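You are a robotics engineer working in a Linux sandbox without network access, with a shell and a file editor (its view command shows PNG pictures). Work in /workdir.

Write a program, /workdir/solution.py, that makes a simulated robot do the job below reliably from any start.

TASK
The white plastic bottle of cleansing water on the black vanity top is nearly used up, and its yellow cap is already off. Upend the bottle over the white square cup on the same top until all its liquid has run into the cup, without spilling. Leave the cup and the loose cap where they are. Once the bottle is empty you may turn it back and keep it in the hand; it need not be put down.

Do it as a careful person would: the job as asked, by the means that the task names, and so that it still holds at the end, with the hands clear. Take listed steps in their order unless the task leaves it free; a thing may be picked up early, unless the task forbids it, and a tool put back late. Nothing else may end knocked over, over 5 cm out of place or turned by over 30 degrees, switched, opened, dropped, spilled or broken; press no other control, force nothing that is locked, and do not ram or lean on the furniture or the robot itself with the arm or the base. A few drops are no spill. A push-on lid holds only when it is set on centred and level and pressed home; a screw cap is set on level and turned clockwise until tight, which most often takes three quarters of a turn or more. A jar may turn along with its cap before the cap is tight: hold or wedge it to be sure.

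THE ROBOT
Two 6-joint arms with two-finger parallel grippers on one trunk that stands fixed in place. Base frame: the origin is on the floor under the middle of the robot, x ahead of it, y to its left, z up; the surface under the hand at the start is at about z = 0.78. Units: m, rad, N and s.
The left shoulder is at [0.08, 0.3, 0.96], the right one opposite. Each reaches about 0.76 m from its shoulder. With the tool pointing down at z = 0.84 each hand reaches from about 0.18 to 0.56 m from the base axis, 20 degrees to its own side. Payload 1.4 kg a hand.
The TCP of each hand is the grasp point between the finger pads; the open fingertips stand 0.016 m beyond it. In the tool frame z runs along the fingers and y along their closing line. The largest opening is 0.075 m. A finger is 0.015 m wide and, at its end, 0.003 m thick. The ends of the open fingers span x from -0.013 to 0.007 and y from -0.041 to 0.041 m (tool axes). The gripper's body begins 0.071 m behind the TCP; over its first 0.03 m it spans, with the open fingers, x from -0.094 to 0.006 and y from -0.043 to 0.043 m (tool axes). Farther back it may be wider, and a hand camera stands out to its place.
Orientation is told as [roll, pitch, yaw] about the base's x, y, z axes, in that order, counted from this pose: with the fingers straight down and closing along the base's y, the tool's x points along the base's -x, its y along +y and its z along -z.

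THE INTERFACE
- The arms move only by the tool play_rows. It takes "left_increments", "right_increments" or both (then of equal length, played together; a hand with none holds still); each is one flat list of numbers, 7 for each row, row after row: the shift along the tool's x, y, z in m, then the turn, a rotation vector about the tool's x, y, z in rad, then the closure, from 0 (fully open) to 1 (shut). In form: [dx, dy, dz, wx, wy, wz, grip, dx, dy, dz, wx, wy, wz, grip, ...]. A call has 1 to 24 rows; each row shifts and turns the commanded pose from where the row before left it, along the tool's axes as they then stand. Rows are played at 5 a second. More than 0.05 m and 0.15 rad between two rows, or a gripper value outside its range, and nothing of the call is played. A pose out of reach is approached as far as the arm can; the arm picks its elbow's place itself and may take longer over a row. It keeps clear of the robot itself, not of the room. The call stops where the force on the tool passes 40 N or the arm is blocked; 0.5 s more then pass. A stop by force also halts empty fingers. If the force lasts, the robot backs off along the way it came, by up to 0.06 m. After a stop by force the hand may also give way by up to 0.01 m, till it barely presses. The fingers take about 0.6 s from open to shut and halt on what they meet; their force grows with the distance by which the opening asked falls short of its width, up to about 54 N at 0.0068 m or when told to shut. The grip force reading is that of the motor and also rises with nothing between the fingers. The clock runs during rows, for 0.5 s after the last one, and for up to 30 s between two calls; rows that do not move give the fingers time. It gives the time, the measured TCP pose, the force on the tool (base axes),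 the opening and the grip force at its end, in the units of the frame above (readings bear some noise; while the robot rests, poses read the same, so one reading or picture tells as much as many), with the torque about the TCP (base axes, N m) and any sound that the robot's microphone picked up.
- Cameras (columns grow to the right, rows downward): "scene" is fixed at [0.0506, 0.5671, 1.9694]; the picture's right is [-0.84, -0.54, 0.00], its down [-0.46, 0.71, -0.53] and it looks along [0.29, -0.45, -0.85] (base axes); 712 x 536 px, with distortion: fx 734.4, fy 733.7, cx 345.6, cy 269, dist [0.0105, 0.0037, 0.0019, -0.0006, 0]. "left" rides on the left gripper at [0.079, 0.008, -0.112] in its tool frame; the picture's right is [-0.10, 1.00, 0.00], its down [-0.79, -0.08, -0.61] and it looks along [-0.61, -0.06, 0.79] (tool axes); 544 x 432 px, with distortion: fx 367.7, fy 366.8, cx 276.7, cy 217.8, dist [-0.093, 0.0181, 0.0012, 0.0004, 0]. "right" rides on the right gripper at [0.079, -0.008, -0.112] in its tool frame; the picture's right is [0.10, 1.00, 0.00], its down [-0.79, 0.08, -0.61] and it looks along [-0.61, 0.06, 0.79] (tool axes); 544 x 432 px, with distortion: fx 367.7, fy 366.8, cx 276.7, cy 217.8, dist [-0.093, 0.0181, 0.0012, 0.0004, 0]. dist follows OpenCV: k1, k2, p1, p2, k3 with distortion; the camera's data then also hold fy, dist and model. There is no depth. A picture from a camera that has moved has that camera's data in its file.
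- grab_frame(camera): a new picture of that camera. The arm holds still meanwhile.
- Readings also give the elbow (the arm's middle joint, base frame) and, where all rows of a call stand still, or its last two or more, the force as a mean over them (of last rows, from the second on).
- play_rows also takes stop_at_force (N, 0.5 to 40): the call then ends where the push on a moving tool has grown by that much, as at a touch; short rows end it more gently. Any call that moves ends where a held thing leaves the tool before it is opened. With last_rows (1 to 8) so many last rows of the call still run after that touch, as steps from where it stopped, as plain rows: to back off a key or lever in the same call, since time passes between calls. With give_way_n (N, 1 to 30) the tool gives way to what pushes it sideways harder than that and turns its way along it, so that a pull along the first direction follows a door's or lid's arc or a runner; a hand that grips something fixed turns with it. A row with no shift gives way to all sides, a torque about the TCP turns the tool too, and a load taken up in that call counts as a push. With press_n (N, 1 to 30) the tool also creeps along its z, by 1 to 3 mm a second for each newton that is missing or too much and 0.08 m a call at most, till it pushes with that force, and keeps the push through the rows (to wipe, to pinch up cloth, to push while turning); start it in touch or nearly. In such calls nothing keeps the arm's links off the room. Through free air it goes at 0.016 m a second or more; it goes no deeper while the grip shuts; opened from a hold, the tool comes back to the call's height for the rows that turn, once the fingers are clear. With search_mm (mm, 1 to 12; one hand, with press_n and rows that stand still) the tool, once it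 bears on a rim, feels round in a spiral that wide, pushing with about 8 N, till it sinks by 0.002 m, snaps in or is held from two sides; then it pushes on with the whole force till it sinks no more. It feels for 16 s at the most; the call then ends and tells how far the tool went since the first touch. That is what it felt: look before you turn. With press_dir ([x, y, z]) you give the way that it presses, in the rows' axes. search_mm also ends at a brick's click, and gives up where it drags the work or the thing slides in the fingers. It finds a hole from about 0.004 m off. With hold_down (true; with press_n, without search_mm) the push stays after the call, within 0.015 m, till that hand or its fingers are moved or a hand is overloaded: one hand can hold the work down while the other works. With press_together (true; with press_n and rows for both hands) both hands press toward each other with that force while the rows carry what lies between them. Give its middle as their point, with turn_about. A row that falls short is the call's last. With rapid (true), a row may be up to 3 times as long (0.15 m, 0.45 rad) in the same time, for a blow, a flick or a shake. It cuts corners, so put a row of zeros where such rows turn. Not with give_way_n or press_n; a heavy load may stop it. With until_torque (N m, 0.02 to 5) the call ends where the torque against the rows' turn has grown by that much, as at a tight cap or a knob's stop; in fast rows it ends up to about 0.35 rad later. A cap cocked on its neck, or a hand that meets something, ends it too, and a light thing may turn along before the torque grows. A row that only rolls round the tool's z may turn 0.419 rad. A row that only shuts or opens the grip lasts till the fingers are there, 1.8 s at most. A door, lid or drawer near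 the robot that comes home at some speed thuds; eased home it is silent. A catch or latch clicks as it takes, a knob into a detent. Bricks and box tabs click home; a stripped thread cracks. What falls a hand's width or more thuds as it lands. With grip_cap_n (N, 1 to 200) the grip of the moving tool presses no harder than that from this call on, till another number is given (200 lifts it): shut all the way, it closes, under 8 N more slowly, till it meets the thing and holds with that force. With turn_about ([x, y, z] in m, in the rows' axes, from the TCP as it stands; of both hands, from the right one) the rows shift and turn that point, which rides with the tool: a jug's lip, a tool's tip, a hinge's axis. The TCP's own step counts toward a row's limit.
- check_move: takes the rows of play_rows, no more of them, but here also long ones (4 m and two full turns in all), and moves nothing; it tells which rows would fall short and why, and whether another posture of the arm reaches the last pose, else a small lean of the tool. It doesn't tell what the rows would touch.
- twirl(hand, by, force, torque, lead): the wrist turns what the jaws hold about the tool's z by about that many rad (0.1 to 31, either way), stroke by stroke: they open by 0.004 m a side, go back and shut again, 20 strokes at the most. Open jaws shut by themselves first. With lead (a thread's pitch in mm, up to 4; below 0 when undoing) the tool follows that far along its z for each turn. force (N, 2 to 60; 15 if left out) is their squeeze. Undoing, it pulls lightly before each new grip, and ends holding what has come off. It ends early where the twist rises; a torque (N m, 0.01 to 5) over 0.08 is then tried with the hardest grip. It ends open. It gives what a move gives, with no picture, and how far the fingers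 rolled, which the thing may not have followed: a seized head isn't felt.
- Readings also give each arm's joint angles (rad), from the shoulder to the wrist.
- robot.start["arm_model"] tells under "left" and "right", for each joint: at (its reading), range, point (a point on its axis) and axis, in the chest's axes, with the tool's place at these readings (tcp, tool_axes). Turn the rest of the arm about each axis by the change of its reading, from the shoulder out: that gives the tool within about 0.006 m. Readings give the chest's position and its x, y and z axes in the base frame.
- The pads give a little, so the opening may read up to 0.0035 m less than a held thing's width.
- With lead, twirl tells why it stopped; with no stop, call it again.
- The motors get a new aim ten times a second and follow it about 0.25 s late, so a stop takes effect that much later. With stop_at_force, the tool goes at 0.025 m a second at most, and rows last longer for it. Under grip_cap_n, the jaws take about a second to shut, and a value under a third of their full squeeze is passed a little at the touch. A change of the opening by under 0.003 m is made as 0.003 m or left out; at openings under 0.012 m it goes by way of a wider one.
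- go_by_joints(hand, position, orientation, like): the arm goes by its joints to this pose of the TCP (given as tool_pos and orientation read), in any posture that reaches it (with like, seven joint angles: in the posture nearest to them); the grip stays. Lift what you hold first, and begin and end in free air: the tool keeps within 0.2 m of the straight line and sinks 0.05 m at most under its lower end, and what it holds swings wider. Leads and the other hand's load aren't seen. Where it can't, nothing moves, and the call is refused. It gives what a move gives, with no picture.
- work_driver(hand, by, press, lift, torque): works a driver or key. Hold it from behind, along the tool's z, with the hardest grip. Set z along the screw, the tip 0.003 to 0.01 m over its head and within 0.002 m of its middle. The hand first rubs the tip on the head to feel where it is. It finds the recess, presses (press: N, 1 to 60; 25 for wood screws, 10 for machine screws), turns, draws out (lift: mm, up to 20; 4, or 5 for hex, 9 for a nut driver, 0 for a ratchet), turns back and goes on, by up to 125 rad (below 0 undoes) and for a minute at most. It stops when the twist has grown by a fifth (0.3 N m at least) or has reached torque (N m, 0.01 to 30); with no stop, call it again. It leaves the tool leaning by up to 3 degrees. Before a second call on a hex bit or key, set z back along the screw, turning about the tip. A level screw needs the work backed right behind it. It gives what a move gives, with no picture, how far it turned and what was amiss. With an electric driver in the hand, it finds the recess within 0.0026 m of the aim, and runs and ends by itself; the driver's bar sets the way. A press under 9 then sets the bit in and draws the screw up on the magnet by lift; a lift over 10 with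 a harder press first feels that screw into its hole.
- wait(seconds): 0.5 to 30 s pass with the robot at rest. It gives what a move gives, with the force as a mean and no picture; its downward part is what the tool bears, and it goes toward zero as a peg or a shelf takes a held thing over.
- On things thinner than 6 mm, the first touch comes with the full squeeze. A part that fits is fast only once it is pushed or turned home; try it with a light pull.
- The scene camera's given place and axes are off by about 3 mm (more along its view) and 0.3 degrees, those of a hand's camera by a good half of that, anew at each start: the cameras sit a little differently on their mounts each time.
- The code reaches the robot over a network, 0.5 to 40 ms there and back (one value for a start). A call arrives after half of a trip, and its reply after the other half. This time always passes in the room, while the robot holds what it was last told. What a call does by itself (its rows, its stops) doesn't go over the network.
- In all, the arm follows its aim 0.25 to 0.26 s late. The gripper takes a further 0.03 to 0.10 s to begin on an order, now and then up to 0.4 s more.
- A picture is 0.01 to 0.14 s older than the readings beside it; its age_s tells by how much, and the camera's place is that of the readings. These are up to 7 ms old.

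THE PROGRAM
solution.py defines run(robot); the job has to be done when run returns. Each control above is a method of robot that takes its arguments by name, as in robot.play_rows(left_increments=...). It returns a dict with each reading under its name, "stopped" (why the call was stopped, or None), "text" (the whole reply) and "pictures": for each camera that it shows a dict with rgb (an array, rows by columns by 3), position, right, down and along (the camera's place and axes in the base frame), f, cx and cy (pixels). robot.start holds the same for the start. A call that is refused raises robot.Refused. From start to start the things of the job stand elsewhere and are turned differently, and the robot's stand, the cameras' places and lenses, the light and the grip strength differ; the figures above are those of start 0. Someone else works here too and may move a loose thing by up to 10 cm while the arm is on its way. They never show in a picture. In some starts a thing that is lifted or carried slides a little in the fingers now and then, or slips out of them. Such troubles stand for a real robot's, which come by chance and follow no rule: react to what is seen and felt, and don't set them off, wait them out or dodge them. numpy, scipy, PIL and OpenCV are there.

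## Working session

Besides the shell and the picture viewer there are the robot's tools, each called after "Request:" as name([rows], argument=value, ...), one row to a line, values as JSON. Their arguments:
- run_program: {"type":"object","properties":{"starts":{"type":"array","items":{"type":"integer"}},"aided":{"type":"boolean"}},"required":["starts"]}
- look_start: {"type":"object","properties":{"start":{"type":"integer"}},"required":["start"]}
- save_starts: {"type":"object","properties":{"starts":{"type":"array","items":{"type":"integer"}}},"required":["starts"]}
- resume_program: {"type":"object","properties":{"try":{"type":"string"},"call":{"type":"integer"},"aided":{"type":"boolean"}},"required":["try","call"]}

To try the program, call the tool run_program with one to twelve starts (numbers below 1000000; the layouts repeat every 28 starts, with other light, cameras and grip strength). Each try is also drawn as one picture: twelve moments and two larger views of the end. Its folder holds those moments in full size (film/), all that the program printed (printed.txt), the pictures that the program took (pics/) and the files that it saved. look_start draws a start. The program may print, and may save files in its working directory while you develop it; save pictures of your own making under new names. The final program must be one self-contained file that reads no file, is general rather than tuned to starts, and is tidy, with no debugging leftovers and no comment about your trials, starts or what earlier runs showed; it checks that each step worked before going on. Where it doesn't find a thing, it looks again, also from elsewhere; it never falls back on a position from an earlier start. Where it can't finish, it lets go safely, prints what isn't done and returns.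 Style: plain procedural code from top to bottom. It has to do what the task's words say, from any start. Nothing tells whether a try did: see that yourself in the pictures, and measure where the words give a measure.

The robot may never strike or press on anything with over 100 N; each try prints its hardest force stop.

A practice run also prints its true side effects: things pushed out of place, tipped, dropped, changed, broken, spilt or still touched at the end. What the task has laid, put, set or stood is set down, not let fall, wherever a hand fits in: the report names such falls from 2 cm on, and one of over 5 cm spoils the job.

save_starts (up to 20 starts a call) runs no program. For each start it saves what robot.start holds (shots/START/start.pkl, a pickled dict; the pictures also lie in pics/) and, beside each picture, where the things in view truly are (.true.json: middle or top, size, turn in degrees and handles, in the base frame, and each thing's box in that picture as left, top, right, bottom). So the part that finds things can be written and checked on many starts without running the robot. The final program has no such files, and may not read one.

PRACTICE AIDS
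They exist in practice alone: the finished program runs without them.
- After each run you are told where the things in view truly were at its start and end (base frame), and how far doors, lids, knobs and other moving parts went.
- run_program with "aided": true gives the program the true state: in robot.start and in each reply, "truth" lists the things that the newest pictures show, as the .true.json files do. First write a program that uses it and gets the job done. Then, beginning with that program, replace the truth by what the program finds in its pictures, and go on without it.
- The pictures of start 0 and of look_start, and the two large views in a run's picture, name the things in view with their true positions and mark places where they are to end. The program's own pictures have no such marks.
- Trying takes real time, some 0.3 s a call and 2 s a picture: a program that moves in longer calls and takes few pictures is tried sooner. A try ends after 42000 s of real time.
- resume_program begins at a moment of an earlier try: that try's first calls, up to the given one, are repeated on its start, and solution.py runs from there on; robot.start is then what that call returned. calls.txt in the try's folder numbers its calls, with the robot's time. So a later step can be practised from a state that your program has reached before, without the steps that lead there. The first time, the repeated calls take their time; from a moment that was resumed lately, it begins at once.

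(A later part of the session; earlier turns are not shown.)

```bash
cd /workdir; ls; cat mk.sh; wc -l src/*.py; grep -a "^PD" runs/045_start148/out.txt | cut -c1-400 | head -40
```

```text
__pycache__
dev
final_v1.py
final_v2.py
final_v3.py
lst.py
mk.sh
mont.py
pics
runs
shots
sm.py
solution.py
src
src_before_fallen
src_rescue_ok
src_v1
src_v2
src_v3
start0
#!/bin/bash
cd /workdir; cat src/p*.py > dev/sol.py; cat dev/sol.py $1 > solution.py
  158 src/p1_head.py
  291 src/p2_vision.py
   74 src/p3_calib.py
   84 src/p4_motion.py
  228 src/p5_find.py
  184 src/p6_plan.py
  251 src/p7_steps.py
 1270 total
PD aim [522.6  21.6 780. ]
PD above [89 t131] [522.  22. 871.] tilt 0 yaw 57.0 tool [518.7  22.5 866.3] miss [ 0.1 -1.3 -1.5] trim [ 0.  -0.5  0.6 -0.4 -0.2  0.1] [1.0, 0.4, 1.4] w 0.0462
PD move<put_down [92 t133] [520.  21. 860.] tilt 0 yaw 56.0 tool [518.   22.1 854.7] miss [-0.7 -1.6  0.9] trim [ 0.  -0.5  0.6 -0.4 -0.2  0.1] [0.3, 0.3, 1.9] w 0.0462
PD move<put_down [95 t135] [519.  20. 847.] tilt 0 yaw 56.0 tool [517.9  23.6 841. ] miss [-0.8 -0.1  0.3] trim [-0.1 -0.4  0.8 -0.8 -0.2 -0. ] [-0.3, -1.2, 1.6] w 0.0462
PD set_grip<put_down [97 t137] [510.  10. 846.] tilt 0 yaw 67.0 tool [517.5  23.3 840.2] miss [-1.2 -0.4 -0.5] trim [-0.  -0.3  0.8 -1.1  0.1 -0.1] [-1.1, 0.6, 2.4] w 0.075
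PD set_grip<withdraw [99 t139] [510.  10. 846.] tilt 0 yaw 67.0 tool [517.5  23.3 840.2] miss [-1.2 -0.4 -0.5] trim [-0.  -0.3  0.8 -1.1  0.1 -0.1] [-1.5, -0.4, 2.1] w 0.075
PD move<withdraw [101 t142] [511.  10. 846.] tilt 0 yaw 68.0 tool [517.6  23.1 975. ] miss [-1.  -0.7 -3.6] trim [-0.  -0.3  0.8 -1.1  0.1 -0.1] [0.3, 1.4, -3.0] w 0.075
PD move<withdraw [103 t145] [511.  10. 846.] tilt 0 yaw 68.0 tool [ 303.9  258.5 1090.2] miss [ 1.  -0.6 -0.2] trim [0. 0. 0. 0. 0. 0.] [-0.9, -2.9, -3.1] w 0.075
```

```bash
cd /workdir; cat src/p7_steps.py
```

```text
# ---------------------------------------------------------------- the steps

GRASP_ANGLES = {"bottle": ((25, 32, 39), range(-70, 71, 5)),                     # pitches and swings, in degrees
                "fallen bottle": ((-40, -48, -30, -20, -10, 0, 10, 20, 30), (0, -6, 6))}
GRIP_FORCE = 20.0
FLOW_TILTS = (89 * DEG, 120 * DEG)
DRAIN_SECONDS = 8.0


def choose_grasp(job):
    """The best way to take the bottle, of those after which the same arm can pour."""
    pitches, swings = GRASP_ANGLES[job["stand"]["bottle"]["shape"]]
    for pitch in np.array(pitches) * DEG:
        options = []
        for arm in job["arms"].values():
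            grasps = cheapest_first(plan_grasp(job, arm, swing * DEG, pitch) for swing in swings)
            pours = cheapest_first(plan_pour(job, arm, grasps[0]["held"], way) for way in POUR_WAYS) if grasps else []
            if pours:
                options.append({**grasps[0], "cost": grasps[0]["cost"] + pours[0]["cost"]})
        if options:
            return cheapest_first(options)[0]
    raise RuntimeError("neither hand can take the bottle and upend it over the cup")


def watch(job, arm, target):
    """Turn the other hand's camera to the target."""
    watcher = job["arms"][OTHER[arm["hand"]]]
    q = watch_posture(watcher, target + THING_MIDDLE)
    if q is not None:
        move(job, watcher, [q])


def reach_for_bottle(job):
    """Bring an open hand round the bottle, looking on the way. Gives the plan, or None if a thing was moved."""
    plan = choose_grasp(job)
    arm = plan["arm"]
    watch(job, arm, np.mean([stand["place"][:3] for stand in job["stand"].values()], axis=0))
    arm["grip"] = 0.0
    for leg, speed in (("look", 0.16), ("before", 0.1), ("reach", 0.05)):
        move(job, arm, plan[leg], speed)
        if leg != "look":
            settle(job, arm)
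        if has_moved(job, look(job, *HANDS, "scene"), None if leg == "reach" else "bottle"):
            return None
        plan = plan_grasp(job, arm, plan["swing"], plan["pitch"])
        if plan is None:
            return None
    return plan


def close_on_bottle(job, arm):
    """Shut the fingers until they have come to rest on the bottle and squeeze it."""
    width = job["reply"][arm["hand"] + "_gripper_width"]
    for _ in range(4):
        set_grip(job, arm, 1.0, grip_cap_n=GRIP_FORCE)
        before, width = width, job["reply"][arm["hand"] + "_gripper_width"]
        squeeze = job["reply"][arm["hand"] + "_gripper_force"]
        if before - width < 0.005 and 0.038 < width < 0.052 and squeeze > GRIP_FORCE / 2:
            return
    raise RuntimeError("the fingers did not close on the bottle")


def take_bottle(job):
    """Grip the bottle and lift it. Gives the arm that holds it."""
    for _ in range(5):
        plan = reach_for_bottle(job)
        if plan:
            break
        withdraw(job)
    else:
        raise RuntimeError("the things don't stay in place")
    arm = plan["arm"]
    move(job, arm, plan["reach"][-1:], 0.05)
    settle(job, arm)
    close_on_bottle(job, arm)
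    tool = true_tool(arm, read_joints(job["reply"], arm["hand"]))
    stand = job["stand"].pop("bottle")
    if stand["shape"] == "fallen bottle" and not job["emptied"]:
        print("The bottle lay on its side, so some liquid may have run out on the top.")
    arm["held"] = between_pads(seen_from(tool, resting(stand["shape"], stand["place"])))
    note_label(arm, look(job, arm["hand"])[0])
    arm["stood"], arm["lifted"] = compose(tool, arm["held"]), plan["lift"][-1]
    move(job, arm, plan["lift"], 0.08)
    watch(job, arm, job["stand"]["cup"]["place"][:3])
    return arm


def carry_to_cup(job, arm):
    """Bring the bottle over the cup, tilted but not yet pouring. Gives the stages that upend it from there."""
    stages = None
    for _ in range(6):
        views = look(job, arm["hand"], OTHER[arm["hand"]], "scene")
        changes = has_slid(job, arm, views), has_moved(job, views, "cup" if stages else None)
        if stages and not any(changes):
            return stages
        for plan in cheapest_first(plan_pour(job, arm, arm["held"], way) for way in POUR_WAYS):
            way = plan_carry(job, arm, arm["held"], arm["q"], plan["ready"])
            if way:
                break
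        else:
            raise RuntimeError("the hand can't upend the bottle where the cup stands")
        move(job, arm, way, 0.12, 0.4)
        settle(job, arm)
        stages = plan["stages"]
    raise RuntimeError("the cup or the bottle doesn't stay in place")


def cup_is_gone(job, arm, view):
    """Whether the other hand's view shows no cup in that part of its place which this hand doesn't hide."""
    body = np.array(list(itertools.product((-0.094, 0.008), (-0.05, 0.05), (-0.056, -0.2))))
    parts = [body, finger_corners(HELD_WIDTH, 1), finger_corners(HELD_WIDTH, -1), *load_parts(arm)]
    camera, tool = view_pose(job, view), true_tool(arm, read_joints(job["reply"], arm["hand"]))
    free = view["free"] & (1 - covered(view, seen_from(tool, camera), parts, 0))
    cup = seen_from(camera, resting("cup", job["stand"]["cup"]["place"]))
    fit = fit_outline({**view, "free": free, "edges": view["edges"] * free[..., None]}, "cup", cup, 0.008)
    if fit is None:
        return False
    expected, seen = (foot + axes @ THING_MIDDLE for foot, axes in (cup, fit["pose"]))
    return fit["score"] < 0.3 or np.linalg.norm(np.cross(unit(seen), expected)) > 0.007


def next_leg(job, arm, stages):
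    """The postures to pass without a halt: the next stage, or all those in which the liquid runs."""
    leg = []
    for stage in stages:
        q = pour_posture(job, arm, arm["held"], stage)
        if q is None or clearance(job, arm, [q], arm["held"]) < 0.003:
            break
        leg.append(q)
        if not FLOW_TILTS[0] < tilt_of(arm, q, arm["held"]) < FLOW_TILTS[1]:
            break
    return leg


def pour(job, arm, stages):
    """Upend the bottle, let it drain and turn it back. Notes whether it was emptied.

    The hands look after each stage, but not while the liquid runs: a trickle scatters more than a stream.
    Where the cup seems gone, the bottle is turned back for a full look, which then has the last word.
    """
    cup, passed = job["stand"]["cup"], [arm["q"]]
    try:
        while leg := next_leg(job, arm, stages[len(passed) - 1:]):
            speeds = (0.15, 0.3) if len(leg) > 1 else (0.04, 0.09)
            move(job, arm, leg, *speeds)
            passed += leg
            trim(job, arm)
            views = look(job, arm["hand"], OTHER[arm["hand"]])
            follow_bottle(arm, views[0])
            if not cup.get("rechecked") and cup_is_gone(job, arm, views[1]):
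                cup["rechecked"] = True
                return
        job["reply"] = job["robot"].wait(seconds=DRAIN_SECONDS)
        check_hold(job, arm)
        follow_bottle(arm, look(job, arm["hand"])[0])
        job["emptied"] = tilt_of(arm, read_joints(job["reply"], arm["hand"]), arm["held"]) > EMPTY_TILT
    finally:
        if arm["held"]:
            move(job, arm, passed[::-1], 0.1, 0.4)


def carry_back(job, arm):
    """Hold the bottle just over its old place, or as near there as the cup allows. Gives its pose at rest there."""
    for shift in sorted(itertools.product((0, -0.03, 0.03), (0, -0.03, 0.03), [0]), key=np.linalg.norm):
        foot, axes = arm["stood"][0] + shift, arm["stood"][1]
        poses = [*lift_poses((foot, axes))[::-1], (foot + 0.026 * UP, axes)]
        down = [solve_hold(arm, pose, arm["held"], arm["lifted"]) for pose in poses]
        if any(q is None for q in down) or clearance(job, arm, down, arm["held"]) < 0.012:
            continue
        way = plan_carry(job, arm, arm["held"], arm["q"], down[0])
        if way:
            move(job, arm, way + down[1:], 0.1, 0.4)
            settle(job, arm)
            return foot, axes
    raise RuntimeError("there is no free place to put the bottle down")


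def put_down(job, arm):
    """Put the bottle back on the top as it was found, and let go."""
    follow_bottle(arm, look(job, arm["hand"])[0])
    foot, axes = arm["stood"] = carry_back(job, arm)
    for height, speed in ((0.012, 0.04), (-0.001, 0.02)):
        follow_bottle(arm, look(job, arm["hand"])[0])
        q = solve_hold(arm, (foot + height * UP, axes), arm["held"], arm["q"])
        if q is None:
            raise RuntimeError("the hand can't bring the bottle down to the top")
        move(job, arm, [q], speed)
        settle(job, arm)
    arm["held"] = None
    set_grip(job, arm, 0.0)


def withdraw(job):
    """Open the hands, raise them over the things and bring them back to where they wait."""
    for arm in job["arms"].values():
        if arm["held"]:
            put_down(job, arm)
        if np.abs(arm["q"] - watch_posture(arm))[:3].max() > 0.3:
            set_grip(job, arm, 0.0)
            centres, radii = arm_balls(arm, arm["q"], hand_balls(None))
            q = raised(arm, arm["q"], max(TOP_Z + BOTTLE_HEIGHT + 0.025 - (centres[:, 2] - radii).min(), 0))
            move(job, arm, [arm["q"] - [0, 0.25, 0, 0, 0, 0] if q is None else q], 0.1)
            arm["trim"] = np.zeros(6)
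            move(job, arm, [watch_posture(arm)])


def put_away(job, arm):
    """Stand the empty bottle back on the top. One that was picked up lying stays in the hand, away from the cup."""
    if arm["stood"][1][2, 2] < 0.5:
        way = plan_carry(job, arm, arm["held"], arm["q"], arm["lifted"])
        if way:
            move(job, arm, way[:-1], 0.12, 0.4)
        return
    withdraw(job)
    if not sight(job, look(job, *HANDS, "scene"), "bottle", arm["stood"], 0.016):
        raise RuntimeError("the bottle doesn't show where it was put down")


def do_job(job):
    """All that is still to do, from a look over the top until the bottle is empty and put away."""
    find_things(job)
    if job["emptied"] and job["stand"]["bottle"]["shape"] == "bottle":
        return
    arm = take_bottle(job)
    for _ in range(3):
        if not job["emptied"]:
            pour(job, arm, carry_to_cup(job, arm))
    if not job["emptied"]:
        raise RuntimeError("the bottle could not be upended far enough")
    put_away(job, arm)


def run(robot):
    job = {"robot": robot, "reply": robot.start, "arms": {hand: make_arm(robot.start, hand) for hand in HANDS},
           "scene_errors": np.zeros(6), "stands": [], "pairs": [], "emptied": False}
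    for _ in range(5):
        try:
            do_job(job)
            print("Done: the bottle was upended over the cup and has drained.")
            return
        except (RuntimeError, robot.Refused) as trouble:
            print("Trouble:", trouble)
        try:
            withdraw(job)
        except (RuntimeError, robot.Refused) as trouble:
            print("Trouble while drawing back:", trouble)
            break
    print("The bottle is empty, but it could not be stood back on the top." if job["emptied"]
          else "Not done: the bottle has not been emptied into the cup.")
```

```bash
cd /workdir; for s in 156 159 160; do echo == $s; grep -a "^PD" runs/045_start$s/out.txt | cut -c1-200 | sed -n 4,7p; done; ls runs/045_start148 runs/045_start148/pics | head -120 | tr '\n' ' '; tail -30 runs/045_start148/calls.txt | cut -c1-200; cat dev/x11.py
```

```text
== 156
PD settle<g [100 t153] [617.  80. 857.] tilt 0 yaw -79.0 tool [618.   82.1 857.3] miss [-1.   0.3 -2.8] trim [ 0.3 -0.3  0.6 -0.9  0.6  0.2] [1.0, -0.7, 0.4] w 0.0462
PD settle<g [102 t154] [617.  80. 857.] tilt 0 yaw -79.0 tool [617.7  82.2 857. ] miss [-1.3  0.3 -3.1] trim [ 0.3 -0.2 -0.  -0.4  0.4  0.1] [-6.0, 0.1, -0.1] w 0.0462
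PD settle<g [104 t155] [619.  80. 861.] tilt 1 yaw -79.0 tool [620.5  82.9 861.4] miss [1.5 1.  1.4] trim [ 0.2 -0.  -0.8  0.2  0.3  0.1] [-6.3, 0.3, 0.8] w 0.0462
PD move<put_down [107 t157] [621.  80. 853.] tilt 1 yaw -79.0 tool [622.3  82.5 852.9] miss [3.3 0.7 5.9] trim [ 0.2 -0.  -0.8  0.2  0.3  0.1] [0.5, -0.4, 0.6] w 0.0462
== 159
PD move<put_down [96 t139] [ 528. -107.  847.] tilt 0 yaw -14.0 tool [ 528.2 -105.6  843.3] miss [-1.1 -0.9 -0.1] trim [-0.2  0.1  0.3 -0.5 -0.4  0.2] [-0.5, 0.5, 2.0] w 0.0462
PD set_grip<put_down [98 t141] [ 528. -107.  846.] tilt 0 yaw -14.0 tool [ 528.7 -105.   843.3] miss [-0.6 -0.2 -0.1] trim [-0.2  0.1  0.3 -0.7 -0.1  0.3] [-1.2, 0.9, 0.8] w 0.075
PD set_grip<withdraw [100 t143] [ 528. -107.  846.] tilt 0 yaw -14.0 tool [ 528.7 -105.   843.3] miss [-0.6 -0.2 -0.1] trim [-0.2  0.1  0.3 -0.7 -0.1  0.3] [-0.3, 0.6, 0.8] w 0.075
PD move<withdraw [102 t145] [ 528. -107.  846.] tilt 0 yaw -14.0 tool [ 528.5 -104.8  972.5] miss [-0.8 -0.1 -7.6] trim [-0.2  0.1  0.3 -0.7 -0.1  0.3] [-0.2, 0.1, -2.4] w 0.075
== 160
PD move<put_down [92 t135] [387. -68. 847.] tilt 0 yaw 170.0 tool [388.1 -63.5 842.9] miss [ 0.2  0.1 -0. ] trim [ 0.2  0.   0.2 -0.6  0.2  0.1] [1.1, -0.7, 2.7] w 0.0461
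PD set_grip<put_down [94 t137] [388. -68. 846.] tilt 0 yaw 170.0 tool [388.  -63.6 842.9] miss [ 0.1  0.1 -0. ] trim [ 0.2  0.   0.1 -0.4  0.2  0.2] [-0.3, -0.2, 2.2] w 0.0749
PD set_grip<withdraw [96 t139] [388. -68. 846.] tilt 0 yaw 170.0 tool [388.  -63.6 842.9] miss [ 0.1  0.1 -0. ] trim [ 0.2  0.   0.1 -0.4  0.2  0.2] [-0.8, -0.4, 1.9] w 0.0749
PD move<withdraw [98 t141] [388. -68. 846.] tilt 0 yaw 170.0 tool [388.2 -63.1 974.9] miss [ 0.2  0.5 -4.1] trim [ 0.2  0.   0.1 -0.4  0.2  0.2] [-0.9, -0.3, -2.9] w 0.0749
runs/045_start148: calls.txt film film.png log.pkl out.txt pics plays.pkl printed.txt solution.py  runs/045_start148/pics: 000_left.json 000_left.png 000_right.json 000_right.png 000_scene.json 000_scene.png 002_left.json 002_left.png 005_left.json 005_left.png 007_left.json 007_left.png 009_left.json 009_left.png 012_left.json 012_left.png 014_right.json 014_right.png 017_right.json 017_right.png 019_right.json 019_right.png 021_right.json 021_right.png 024_right.json 024_right.png 025_scene.json 025_scene.png 029_left.json 029_left.png 030_right.json 030_right.png 031_scene.json 031_scene.png 034_left.json 034_left.png 035_right.json 035_right.png 036_scene.json 036_scene.png 039_left.json 039_left.png 040_right.json 040_right.png 041_scene.json 041_scene.png 046_left.json 046_left.png 049_left.json 049_left.png 050_right.json 050_right.png 051_scene.json 051_scene.png 056_left.json 056_left.png 057_right.json 057_right.png 058_scene.json 058_scene.png 061_left.json 061_left.png 062_right.json 062_right.png 064_left.json 064_left.png 065_right.json 065_right.png 068_left.json 068_left.png 069_right.json 069_right.png 071_left.json 071_left.png 072_right.json 072_right.png 075_left.json 075_left.png 076_right.json 076_right.png 079_left.json 079_left.png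 080_right.json 080_right.png 082_left.json 082_left.png 083_right.json 083_right.png 086_left.json 086_left.png 087_right.json 087_right.png 089_left.json 089_left.png 090_right.json 090_right.png 092_left.json 092_left.png 093_right.json 093_right.png 096_left.json 096_left.png 100_left.json 100_left.png 103_scene.json 103_scene.png 104_left.json 104_left.png 77 105.2 s grab_frame
78 105.3 s grab_frame
79 107.9 s play_rows
80 107.9 s grab_frame
81 107.9 s grab_frame
82 116.8 s wait
83 116.8 s grab_frame
84 122.5 s play_rows
85 125.0 s play_rows
86 125.0 s grab_frame
87 130.4 s play_rows
88 131.3 s play_rows
89 131.3 s grab_frame
90 131.3 s grab_frame
91 133.1 s play_rows
92 133.1 s grab_frame
93 133.2 s grab_frame
94 135.4 s play_rows
95 135.4 s grab_frame
96 137.3 s play_rows
97 137.3 s grab_frame
98 139.3 s play_rows
99 139.3 s grab_frame
100 141.8 s play_rows
101 141.8 s grab_frame
102 145.3 s play_rows
103 145.3 s grab_frame
104 145.4 s grab_frame
105 145.4 s grab_frame
106 145.4 s grab_frame

def _true(job,tag):
    if 'bottle' in _S:
        look(job,'scene');b=_S['bottle'];h=_S['pd'];a=job['arms'][h];t=true_tool(a,read_joints(job['reply'],h))
        _say('PD',tag,_at(job),np.array(b['centre'])*1e3,'tilt',b.get('tilt'),'yaw',b.get('yaw'),'tool',t[0]*1e3,'miss',_miss(job,a),'trim',a['trim']/DEG,job['reply'][h+'_wrist_force'],'w',job['reply'][h+'_gripper_width'])
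_play2=play
def play(job,arm,postures,**o):
    _play2(job,arm,postures,**o)
    if _S.get('pd')==arm['hand']:_true(job,f"{_sys._getframe(1).f_code.co_name}<{_sys._getframe(2).f_code.co_name}")
_cb=carry_back
def carry_back(job,arm):
    r=_cb(job,arm);_S['pd']=arm['hand'];_say('PD aim',r[0]*1e3);_true(job,'above');return r
_r3=run
def run(robot):
    _r3(robot);import resource,builtins;builtins.print('MB',resource.getrusage(0).ru_maxrss//1000)
```

```bash
cd /workdir; cat src/p1_head.py src/p4_motion.py
```

```text
"""Empty the bottle of cleansing water into the square cup.

1. Both hand cameras look over the vanity top. Their pictures calibrate the arms, whose
   joint readings are some degrees off, and show where the bottle and the cup stand.
2. One hand takes the bottle from the side, round its middle. The other one watches.
3. It carries the bottle to the cup and upends it, with the lip low over the cup and the
   gripper above the stream. It lets it drain and turns it back.
4. It stands the empty bottle back in its place and draws away.

Each step is checked by looking. After any trouble the hands put down what they hold, draw
back and begin anew. A bottle that has fallen over is then picked up as it lies, and stays
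in the hand at the end.
"""
import itertools

import cv2
import numpy as np
from scipy.ndimage import maximum_filter
from scipy.optimize import least_squares
from scipy.spatial.distance import cdist
from scipy.spatial.transform import Rotation

HANDS = ("left", "right")
OTHER = {"left": "right", "right": "left"}
UP = np.array([0.0, 0.0, 1.0])
DEG = np.pi / 180
ORIGIN = np.zeros(3), np.eye(3)

# The things (m). Their own frames have the origin in the middle of the foot and z up.
TOP_Z = 0.78
BOTTLE_PROFILE = [(0.0, 0.0203), (0.003, 0.0238), (0.007, 0.0245), (0.086, 0.0245),
                  (0.093, 0.023), (0.1116, 0.0113), (0.125, 0.0113)]    # height, radius
BOTTLE_HEIGHT, NECK_RADIUS = BOTTLE_PROFILE[-1]
BOTTLE_RADIUS = 0.0245
CUP_HEIGHT = 0.092
SEARCH_X, SEARCH_Y = (0.28, 0.82), (-0.36, 0.36)


# ---------------------------------------------------------------- kinematics

JOINTS = [0, 1, 3, 4, 5, 6]               # the six of the seven listed joints that move
FINGERS_DOWN = np.diag([-1.0, 1.0, -1.0])


def turn(vector):
    """The rotation matrix of a rotation vector."""
    return Rotation.from_rotvec(vector).as_matrix()


def turn_between(start, end):
    """The rotation vector that takes the axes start to the axes end."""
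    return Rotation.from_matrix(end @ start.T).as_rotvec()


def unit(vector):
    return vector / np.linalg.norm(vector, axis=-1, keepdims=True)


def read_tool(reply, hand):
    axes = Rotation.from_euler("xyz", reply[hand + "_orientation"]).as_matrix() @ FINGERS_DOWN
    return np.array(reply[hand + "_tool_pos"]), axes


def read_joints(reply, hand):
    return np.array(reply[hand + "_joint angles"])[JOINTS]


def read_camera(picture):
    axes = np.column_stack([picture["right"], picture["down"], picture["along"]])
    return np.array(picture["position"]), Rotation.from_matrix(axes).as_matrix()


def make_arm(start, hand):
    """An arm's geometry, what it was last told, and its errors (all zero as yet)."""
    model = start["arm_model"][hand]
    chest, chest_axes = np.array(start["chest position"]), np.array(start["chest axes"]).T
    tool, tool_axes = read_tool(start, hand)
    camera, camera_axes = read_camera(start["pictures"][hand])
    low, high = np.array(model["range"])[JOINTS].T
    return {"hand": hand, "side": 1 if hand == "left" else -1,
            "at": np.array(model["at"])[JOINTS], "low": low, "high": high,
            "points": np.array(model["point"])[JOINTS] @ chest_axes.T + chest,
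            "axes": unit(np.array(model["axis"])[JOINTS] @ chest_axes.T),
            "tcp": chest_axes @ model["tcp"] + chest,
            "tool_axes": Rotation.from_matrix(chest_axes @ np.array(model["tool_axes"]).T).as_matrix(),
            "camera": tool_axes.T @ (camera - tool), "camera_axes": tool_axes.T @ camera_axes,
            "q": read_joints(start, hand), "trim": np.zeros(6), "drag": np.zeros(6), "told": (tool, tool_axes),
            "grip": 0.0, "held": None,
            "errors": np.zeros(len(ARM_ERROR_SIZES)), "guess": np.zeros(len(ARM_ERROR_SIZES))}


def chain(arm, q):
    """The tool's place and axes, and each joint's point and axis, as the readings q tell them."""
    axes, shift = np.eye(3), np.zeros(3)
    points, directions = np.zeros((6, 3)), np.zeros((6, 3))
    for i, step in enumerate(turn(arm["axes"] * (q - arm["at"])[:, None])):
        points[i], directions[i] = axes @ arm["points"][i] + shift, axes @ arm["axes"][i]
        axes = axes @ step
        shift = points[i] - axes @ arm["points"][i]
    return axes @ arm["tcp"] + shift, axes @ arm["tool_axes"], points, directions


# Likely sizes of an arm's errors: joint offsets, shift of the whole arm, shift and turn
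# of its camera on the mount, and sag (rad for each m that the shoulder reaches out).
ARM_ERROR_SIZES = np.r_[np.array([0.6, 0.6, 0.6, 3.5, 3.0, 3.5]) * DEG, [0.002] * 3,
                        [0.0015] * 3, [0.2 * DEG] * 3, 0.015]
SCENE_ERROR_SIZES = np.r_[[0.004] * 3, [0.3 * DEG] * 3]


def true_chain(arm, q):
    """Like chain, with the arm's errors. The tool's place is read rightly in the start posture."""
    errors = arm["errors"]
    if arm.get("shift_of") is not errors:
        arm["shift_of"] = errors
        arm["shift"] = arm["tcp"] - chain(arm, arm["at"] + errors[:6])[0] + errors[6:9]
    offsets = errors[:6].copy()
    offsets[1] += errors[15] * 0.25 * (np.sin(q[1]) - np.sin(arm["at"][1]))
    tool, axes, points, directions = chain(arm, q + offsets)
    return tool + arm["shift"], axes, points + arm["shift"], directions


def true_tool(arm, q):
    return true_chain(arm, q)[:2]


def camera_on_tool(arm):
    return arm["camera"] + arm["errors"][9:12], turn(arm["errors"][12:15]) @ arm["camera_axes"]


def within_range(arm, q):
    """q, kept off the joints' stops and off the stretched-out elbow."""
    q = np.clip(q, arm["low"] + 0.06, arm["high"] - 0.06)
    q[2] = max(q[2], 0.5)
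    return q


def solve_pose(arm, place, axes, q):
    """Joint readings near q that truly put the tool at this pose, or None."""
    for _ in range(40):
        tool, tool_axes, points, directions = true_chain(arm, q)
        miss = np.r_[place - tool, 0.2 * turn_between(tool_axes, axes)]
        if np.linalg.norm(miss) < 1e-4:
            return q
        jacobian = np.hstack([np.cross(directions, tool - points), 0.2 * directions]).T
        step = np.linalg.solve(jacobian.T @ jacobian + 1e-5 * np.eye(6), jacobian.T @ miss)
        q = within_range(arm, q + step * min(1.0, 0.4 / np.abs(step).max()))
    return None


def raised(arm, q, height):
    tool, axes = true_tool(arm, q)
    return solve_pose(arm, tool + height * UP, axes, q)


def between(postures, count):
    """Postures along the straight joint paths through these, count on each leg."""
    legs = [np.linspace(a, b, count, endpoint=False) for a, b in zip(postures, postures[1:])]
    return np.vstack([*legs, postures[-1]])


# ---------------------------------------------------------------- moving and looking

FRICTION = np.array([0.002, 0.011, 0, 0, 0.003, 0])      # how far each joint rests short of its aim (rad)


def play(job, arm, postures, **options):
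    """Play one row for each posture. Raises RuntimeError where they aren't followed or the bottle is lost."""
    hand = arm["hand"]
    for first in range(0, len(postures), 24):
        rows = []
        for q in postures[first:first + 24]:
            arm["drag"] = np.clip(arm["drag"] + np.clip((q - arm["q"]) / 0.003, -1, 1), -1, 1)
            (place, axes), (told, told_axes) = chain(arm, q + arm["trim"] + FRICTION * arm["drag"])[:2], arm["told"]
            rows += [*told_axes.T @ (place - told), *told_axes.T @ turn_between(told_axes, axes), arm["grip"]]
            arm["q"], arm["told"] = q, (place, axes)
        reply = job["robot"].play_rows(**{hand + "_increments": [float(value) for value in rows]}, **options)
        job["reply"] = reply
        trouble = reply["stopped"] or next((key for key in reply if "out of reach" in key), None)
        if trouble:
            arm["q"], arm["trim"], arm["drag"] = read_joints(reply, hand), np.zeros(6), np.zeros(6)
            arm["told"] = chain(arm, arm["q"])[:2]
        check_hold(job, arm)
        if trouble:
            raise RuntimeError(f"the {hand} arm stopped short ({trouble})")


def check_hold(job, arm):
    if arm["held"] is not None and job["reply"][arm["hand"] + "_gripper_width"] < 0.036:
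        arm["held"] = None
        raise RuntimeError("the bottle slipped out of the fingers")


def move(job, arm, postures, speed=0.16, turn_speed=0.55):
    """Go through the postures, at no more than speed (m/s) and turn_speed (rad/s), easing in and out."""
    path = between([arm["q"], *postures], 8)
    poses = [chain(arm, q)[:2] for q in path]
    lasts = [max(np.linalg.norm(b[0] - a[0]) / speed, np.linalg.norm(turn_between(a[1], b[1])) / turn_speed, 1e-6)
             for a, b in zip(poses, poses[1:])]
    clock = np.r_[0, np.cumsum(lasts)]
    paces = np.r_[0.4, np.ones(int(np.ceil(5 * clock[-1]))), 0.4, 0.0]
    times = np.cumsum(paces) / paces.sum() * clock[-1]
    play(job, arm, np.column_stack([np.interp(times, clock, angles) for angles in path.T]))


def trim(job, arm):
    """The soft joints come to rest beside their aim, so aim off from now on. Gives the tool's miss."""
    reached = read_joints(job["reply"], arm["hand"])
    trimmed = within_range(arm, arm["q"] + np.clip(arm["trim"] + 0.7 * (arm["q"] - reached), -0.03, 0.03))
    arm["trim"] = trimmed - arm["q"]
    return np.linalg.norm(chain(arm, reached)[0] - chain(arm, arm["q"])[0])


def settle(job, arm):
    for _ in range(3):
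        if trim(job, arm) < 0.0025:
            break
        play(job, arm, [arm["q"]] * 2)


def set_grip(job, arm, closure, **options):
    arm["grip"] = closure
    play(job, arm, [arm["q"]] * 7, **options)


def look(job, *cameras):
    return [make_view(job, c, job["robot"].grab_frame(camera=c)["pictures"][c]) for c in cameras]


def look_posture(arm, eye, target, roll=0.0):
    """The posture with the camera at eye and the target in the part of its picture clear of the fingers."""
    along = unit(np.subtract(target, eye))
    right = unit(np.cross(UP, along))
    camera, camera_axes = camera_on_tool(arm)
    axes = np.column_stack([right, np.cross(along, right), along])
    axes = axes @ turn([0, 0, roll]) @ turn([-0.27, 0, 0]) @ camera_axes.T
    return solve_pose(arm, eye - axes @ camera, axes, arm["at"])


def watch_posture(arm, target=(0.52, 0.0, 0.83)):
    """Where a hand waits out of the other's way, with the target in view."""
    postures = (look_posture(arm, np.array([0.22, 0.36 * arm["side"], z]), target) for z in (1.14, 1.11, 1.08, 1.05))
    return next((q for q in postures if q is not None), None)
```

```bash
cd /workdir; python - <<'E'
from PIL import Image
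import glob
fs=['runs/045_start148/pics/092_left.png','runs/045_start148/pics/096_left.png','runs/045_start148/pics/100_left.png']
ims=[Image.open(f).convert('RGB') for f in fs]
W=sum(i.width for i in ims);H=max(i.height for i in ims)
m=Image.new('RGB',(W,H));x=0
for i in ims:m.paste(i,(x,0));x+=i.width
m.save('pics/v.png')
E
ls runs/045_start148/film; grep -a "^PD" runs/045_start156/out.txt | cut -c1-200
```

```text
00_0s.png
01_18s.png
02_26s.png
03_49s.png
04_65s.png
05_73s.png
06_92s.png
07_103s.png
08_131s.png
09_137s.png
10_142s.png
11_145s.png
PD aim [619.9  81.5 780.1]
PD above [95 t150] [617.  79. 869.] tilt 0 yaw -80.0 tool [618.   82.2 869.6] miss [-1.   0.3 -4.6] trim [ 0.2 -0.6  0.6 -0.5  0.4  0.2] [-8.5, 1.4, -0.6] w 0.0462
PD move<put_down [98 t152] [617.  79. 863.] tilt 0 yaw -80.0 tool [617.9  82.2 864.1] miss [-1.1  0.3  4. ] trim [ 0.2 -0.6  0.6 -0.5  0.4  0.2] [1.4, 0.5, 1.3] w 0.0462
PD settle<g [100 t153] [617.  80. 857.] tilt 0 yaw -79.0 tool [618.   82.1 857.3] miss [-1.   0.3 -2.8] trim [ 0.3 -0.3  0.6 -0.9  0.6  0.2] [1.0, -0.7, 0.4] w 0.0462
PD settle<g [102 t154] [617.  80. 857.] tilt 0 yaw -79.0 tool [617.7  82.2 857. ] miss [-1.3  0.3 -3.1] trim [ 0.3 -0.2 -0.  -0.4  0.4  0.1] [-6.0, 0.1, -0.1] w 0.0462
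PD settle<g [104 t155] [619.  80. 861.] tilt 1 yaw -79.0 tool [620.5  82.9 861.4] miss [1.5 1.  1.4] trim [ 0.2 -0.  -0.8  0.2  0.3  0.1] [-6.3, 0.3, 0.8] w 0.0462
PD move<put_down [107 t157] [621.  80. 853.] tilt 1 yaw -79.0 tool [622.3  82.5 852.9] miss [3.3 0.7 5.9] trim [ 0.2 -0.  -0.8  0.2  0.3  0.1] [0.5, -0.4, 0.6] w 0.0462
PD settle<g [109 t158] [619.  80. 847.] tilt 1 yaw -80.0 tool [619.3  82.  846.5] miss [ 0.3  0.2 -0.5] trim [ 0.3  0.1 -0.3  0.1  0.2 -0. ] [-3.2, 0.8, 0.6] w 0.0462
PD set_grip<put_down [111 t160] [619.  81. 847.] tilt 0 yaw -80.0 tool [619.4  82.  843.2] miss [ 0.4  0.2 -3.8] trim [ 0.3 -0.2  0.4 -0.8  0.1  0.2] [1.5, -0.3, 1.2] w 0.075
PD set_grip<withdraw [113 t162] [619.  81. 847.] tilt 0 yaw -80.0 tool [619.4  82.  843.2] miss [ 0.4  0.2 -3.8] trim [ 0.3 -0.2  0.4 -0.8  0.1  0.2] [1.2, 0.7, 1.0] w 0.075
PD move<withdraw [115 t165] [619.  81. 847.] tilt 0 yaw -80.0 tool [620.3  81.4 968.9] miss [ 1.3 -0.4 -5.1] trim [ 0.3 -0.2  0.4 -0.8  0.1  0.2] [3.1, 0.1, -1.3] w 0.075
PD move<withdraw [117 t169] [619.  81. 847.] tilt 0 yaw -80.0 tool [ 304.4  262.2 1094.3] miss [2.1 1.4 3.9] trim [0. 0. 0. 0. 0. 0.] [1.0, -0.8, 2.2] w 0.075
```

View /workdir/pics/v.png

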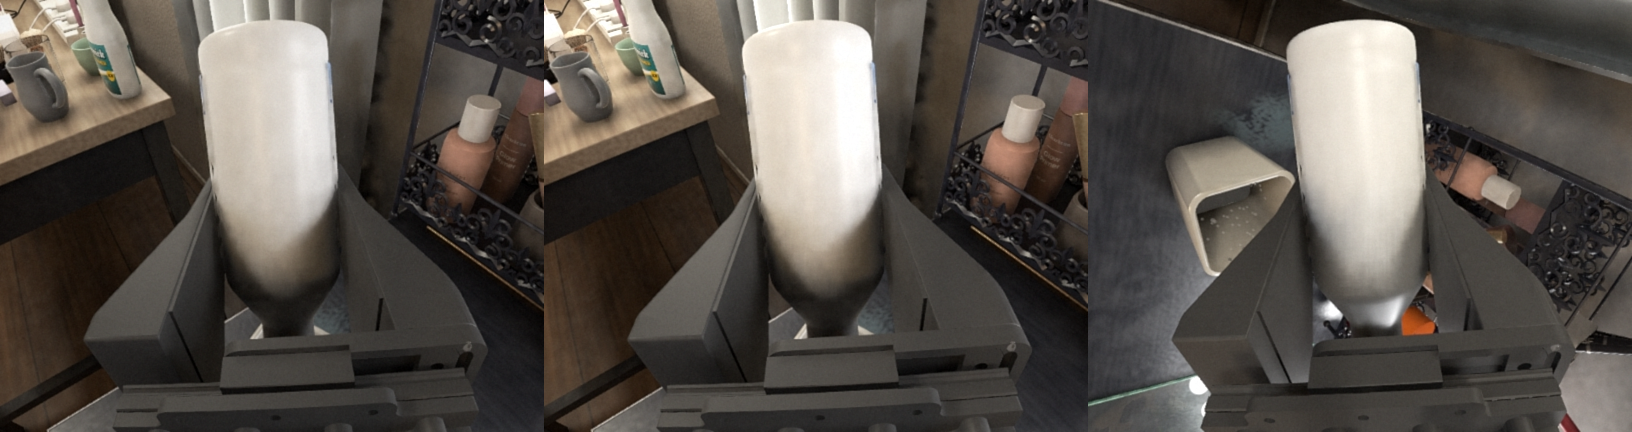

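```bash
cd /workdir; python - <<'E'
from PIL import Image
fs=['runs/045_start148/film/08_131s.png','runs/045_start148/film/09_137s.png','runs/045_start148/film/10_142s.png']
ims=[Image.open(f).convert('RGB') for f in fs]
print([i.size for i in ims])
W=sum(i.width for i in ims);H=max(i.height for i in ims)
m=Image.new('RGB',(W,H));x=0
for i in ims:m.paste(i,(x,0));x+=i.width
m.save('pics/v.png')
E
ls runs/045_start148/pics | tail -20; grep -a "GRASP" runs/045_start148/out.txt | cut -c1-400
```

```text
[(640, 400), (640, 400), (640, 400)]
106_scene.json
106_scene.png
107_left.json
107_left.png
109_scene.json
109_scene.png
111_scene.json
111_scene.png
113_scene.json
113_scene.png
115_scene.json
115_scene.png
117_scene.json
117_scene.png
118_left.json
118_left.png
119_right.json
119_right.png
120_scene.json
120_scene.png
[21 t25] GRASP left 0 25 6.2
```

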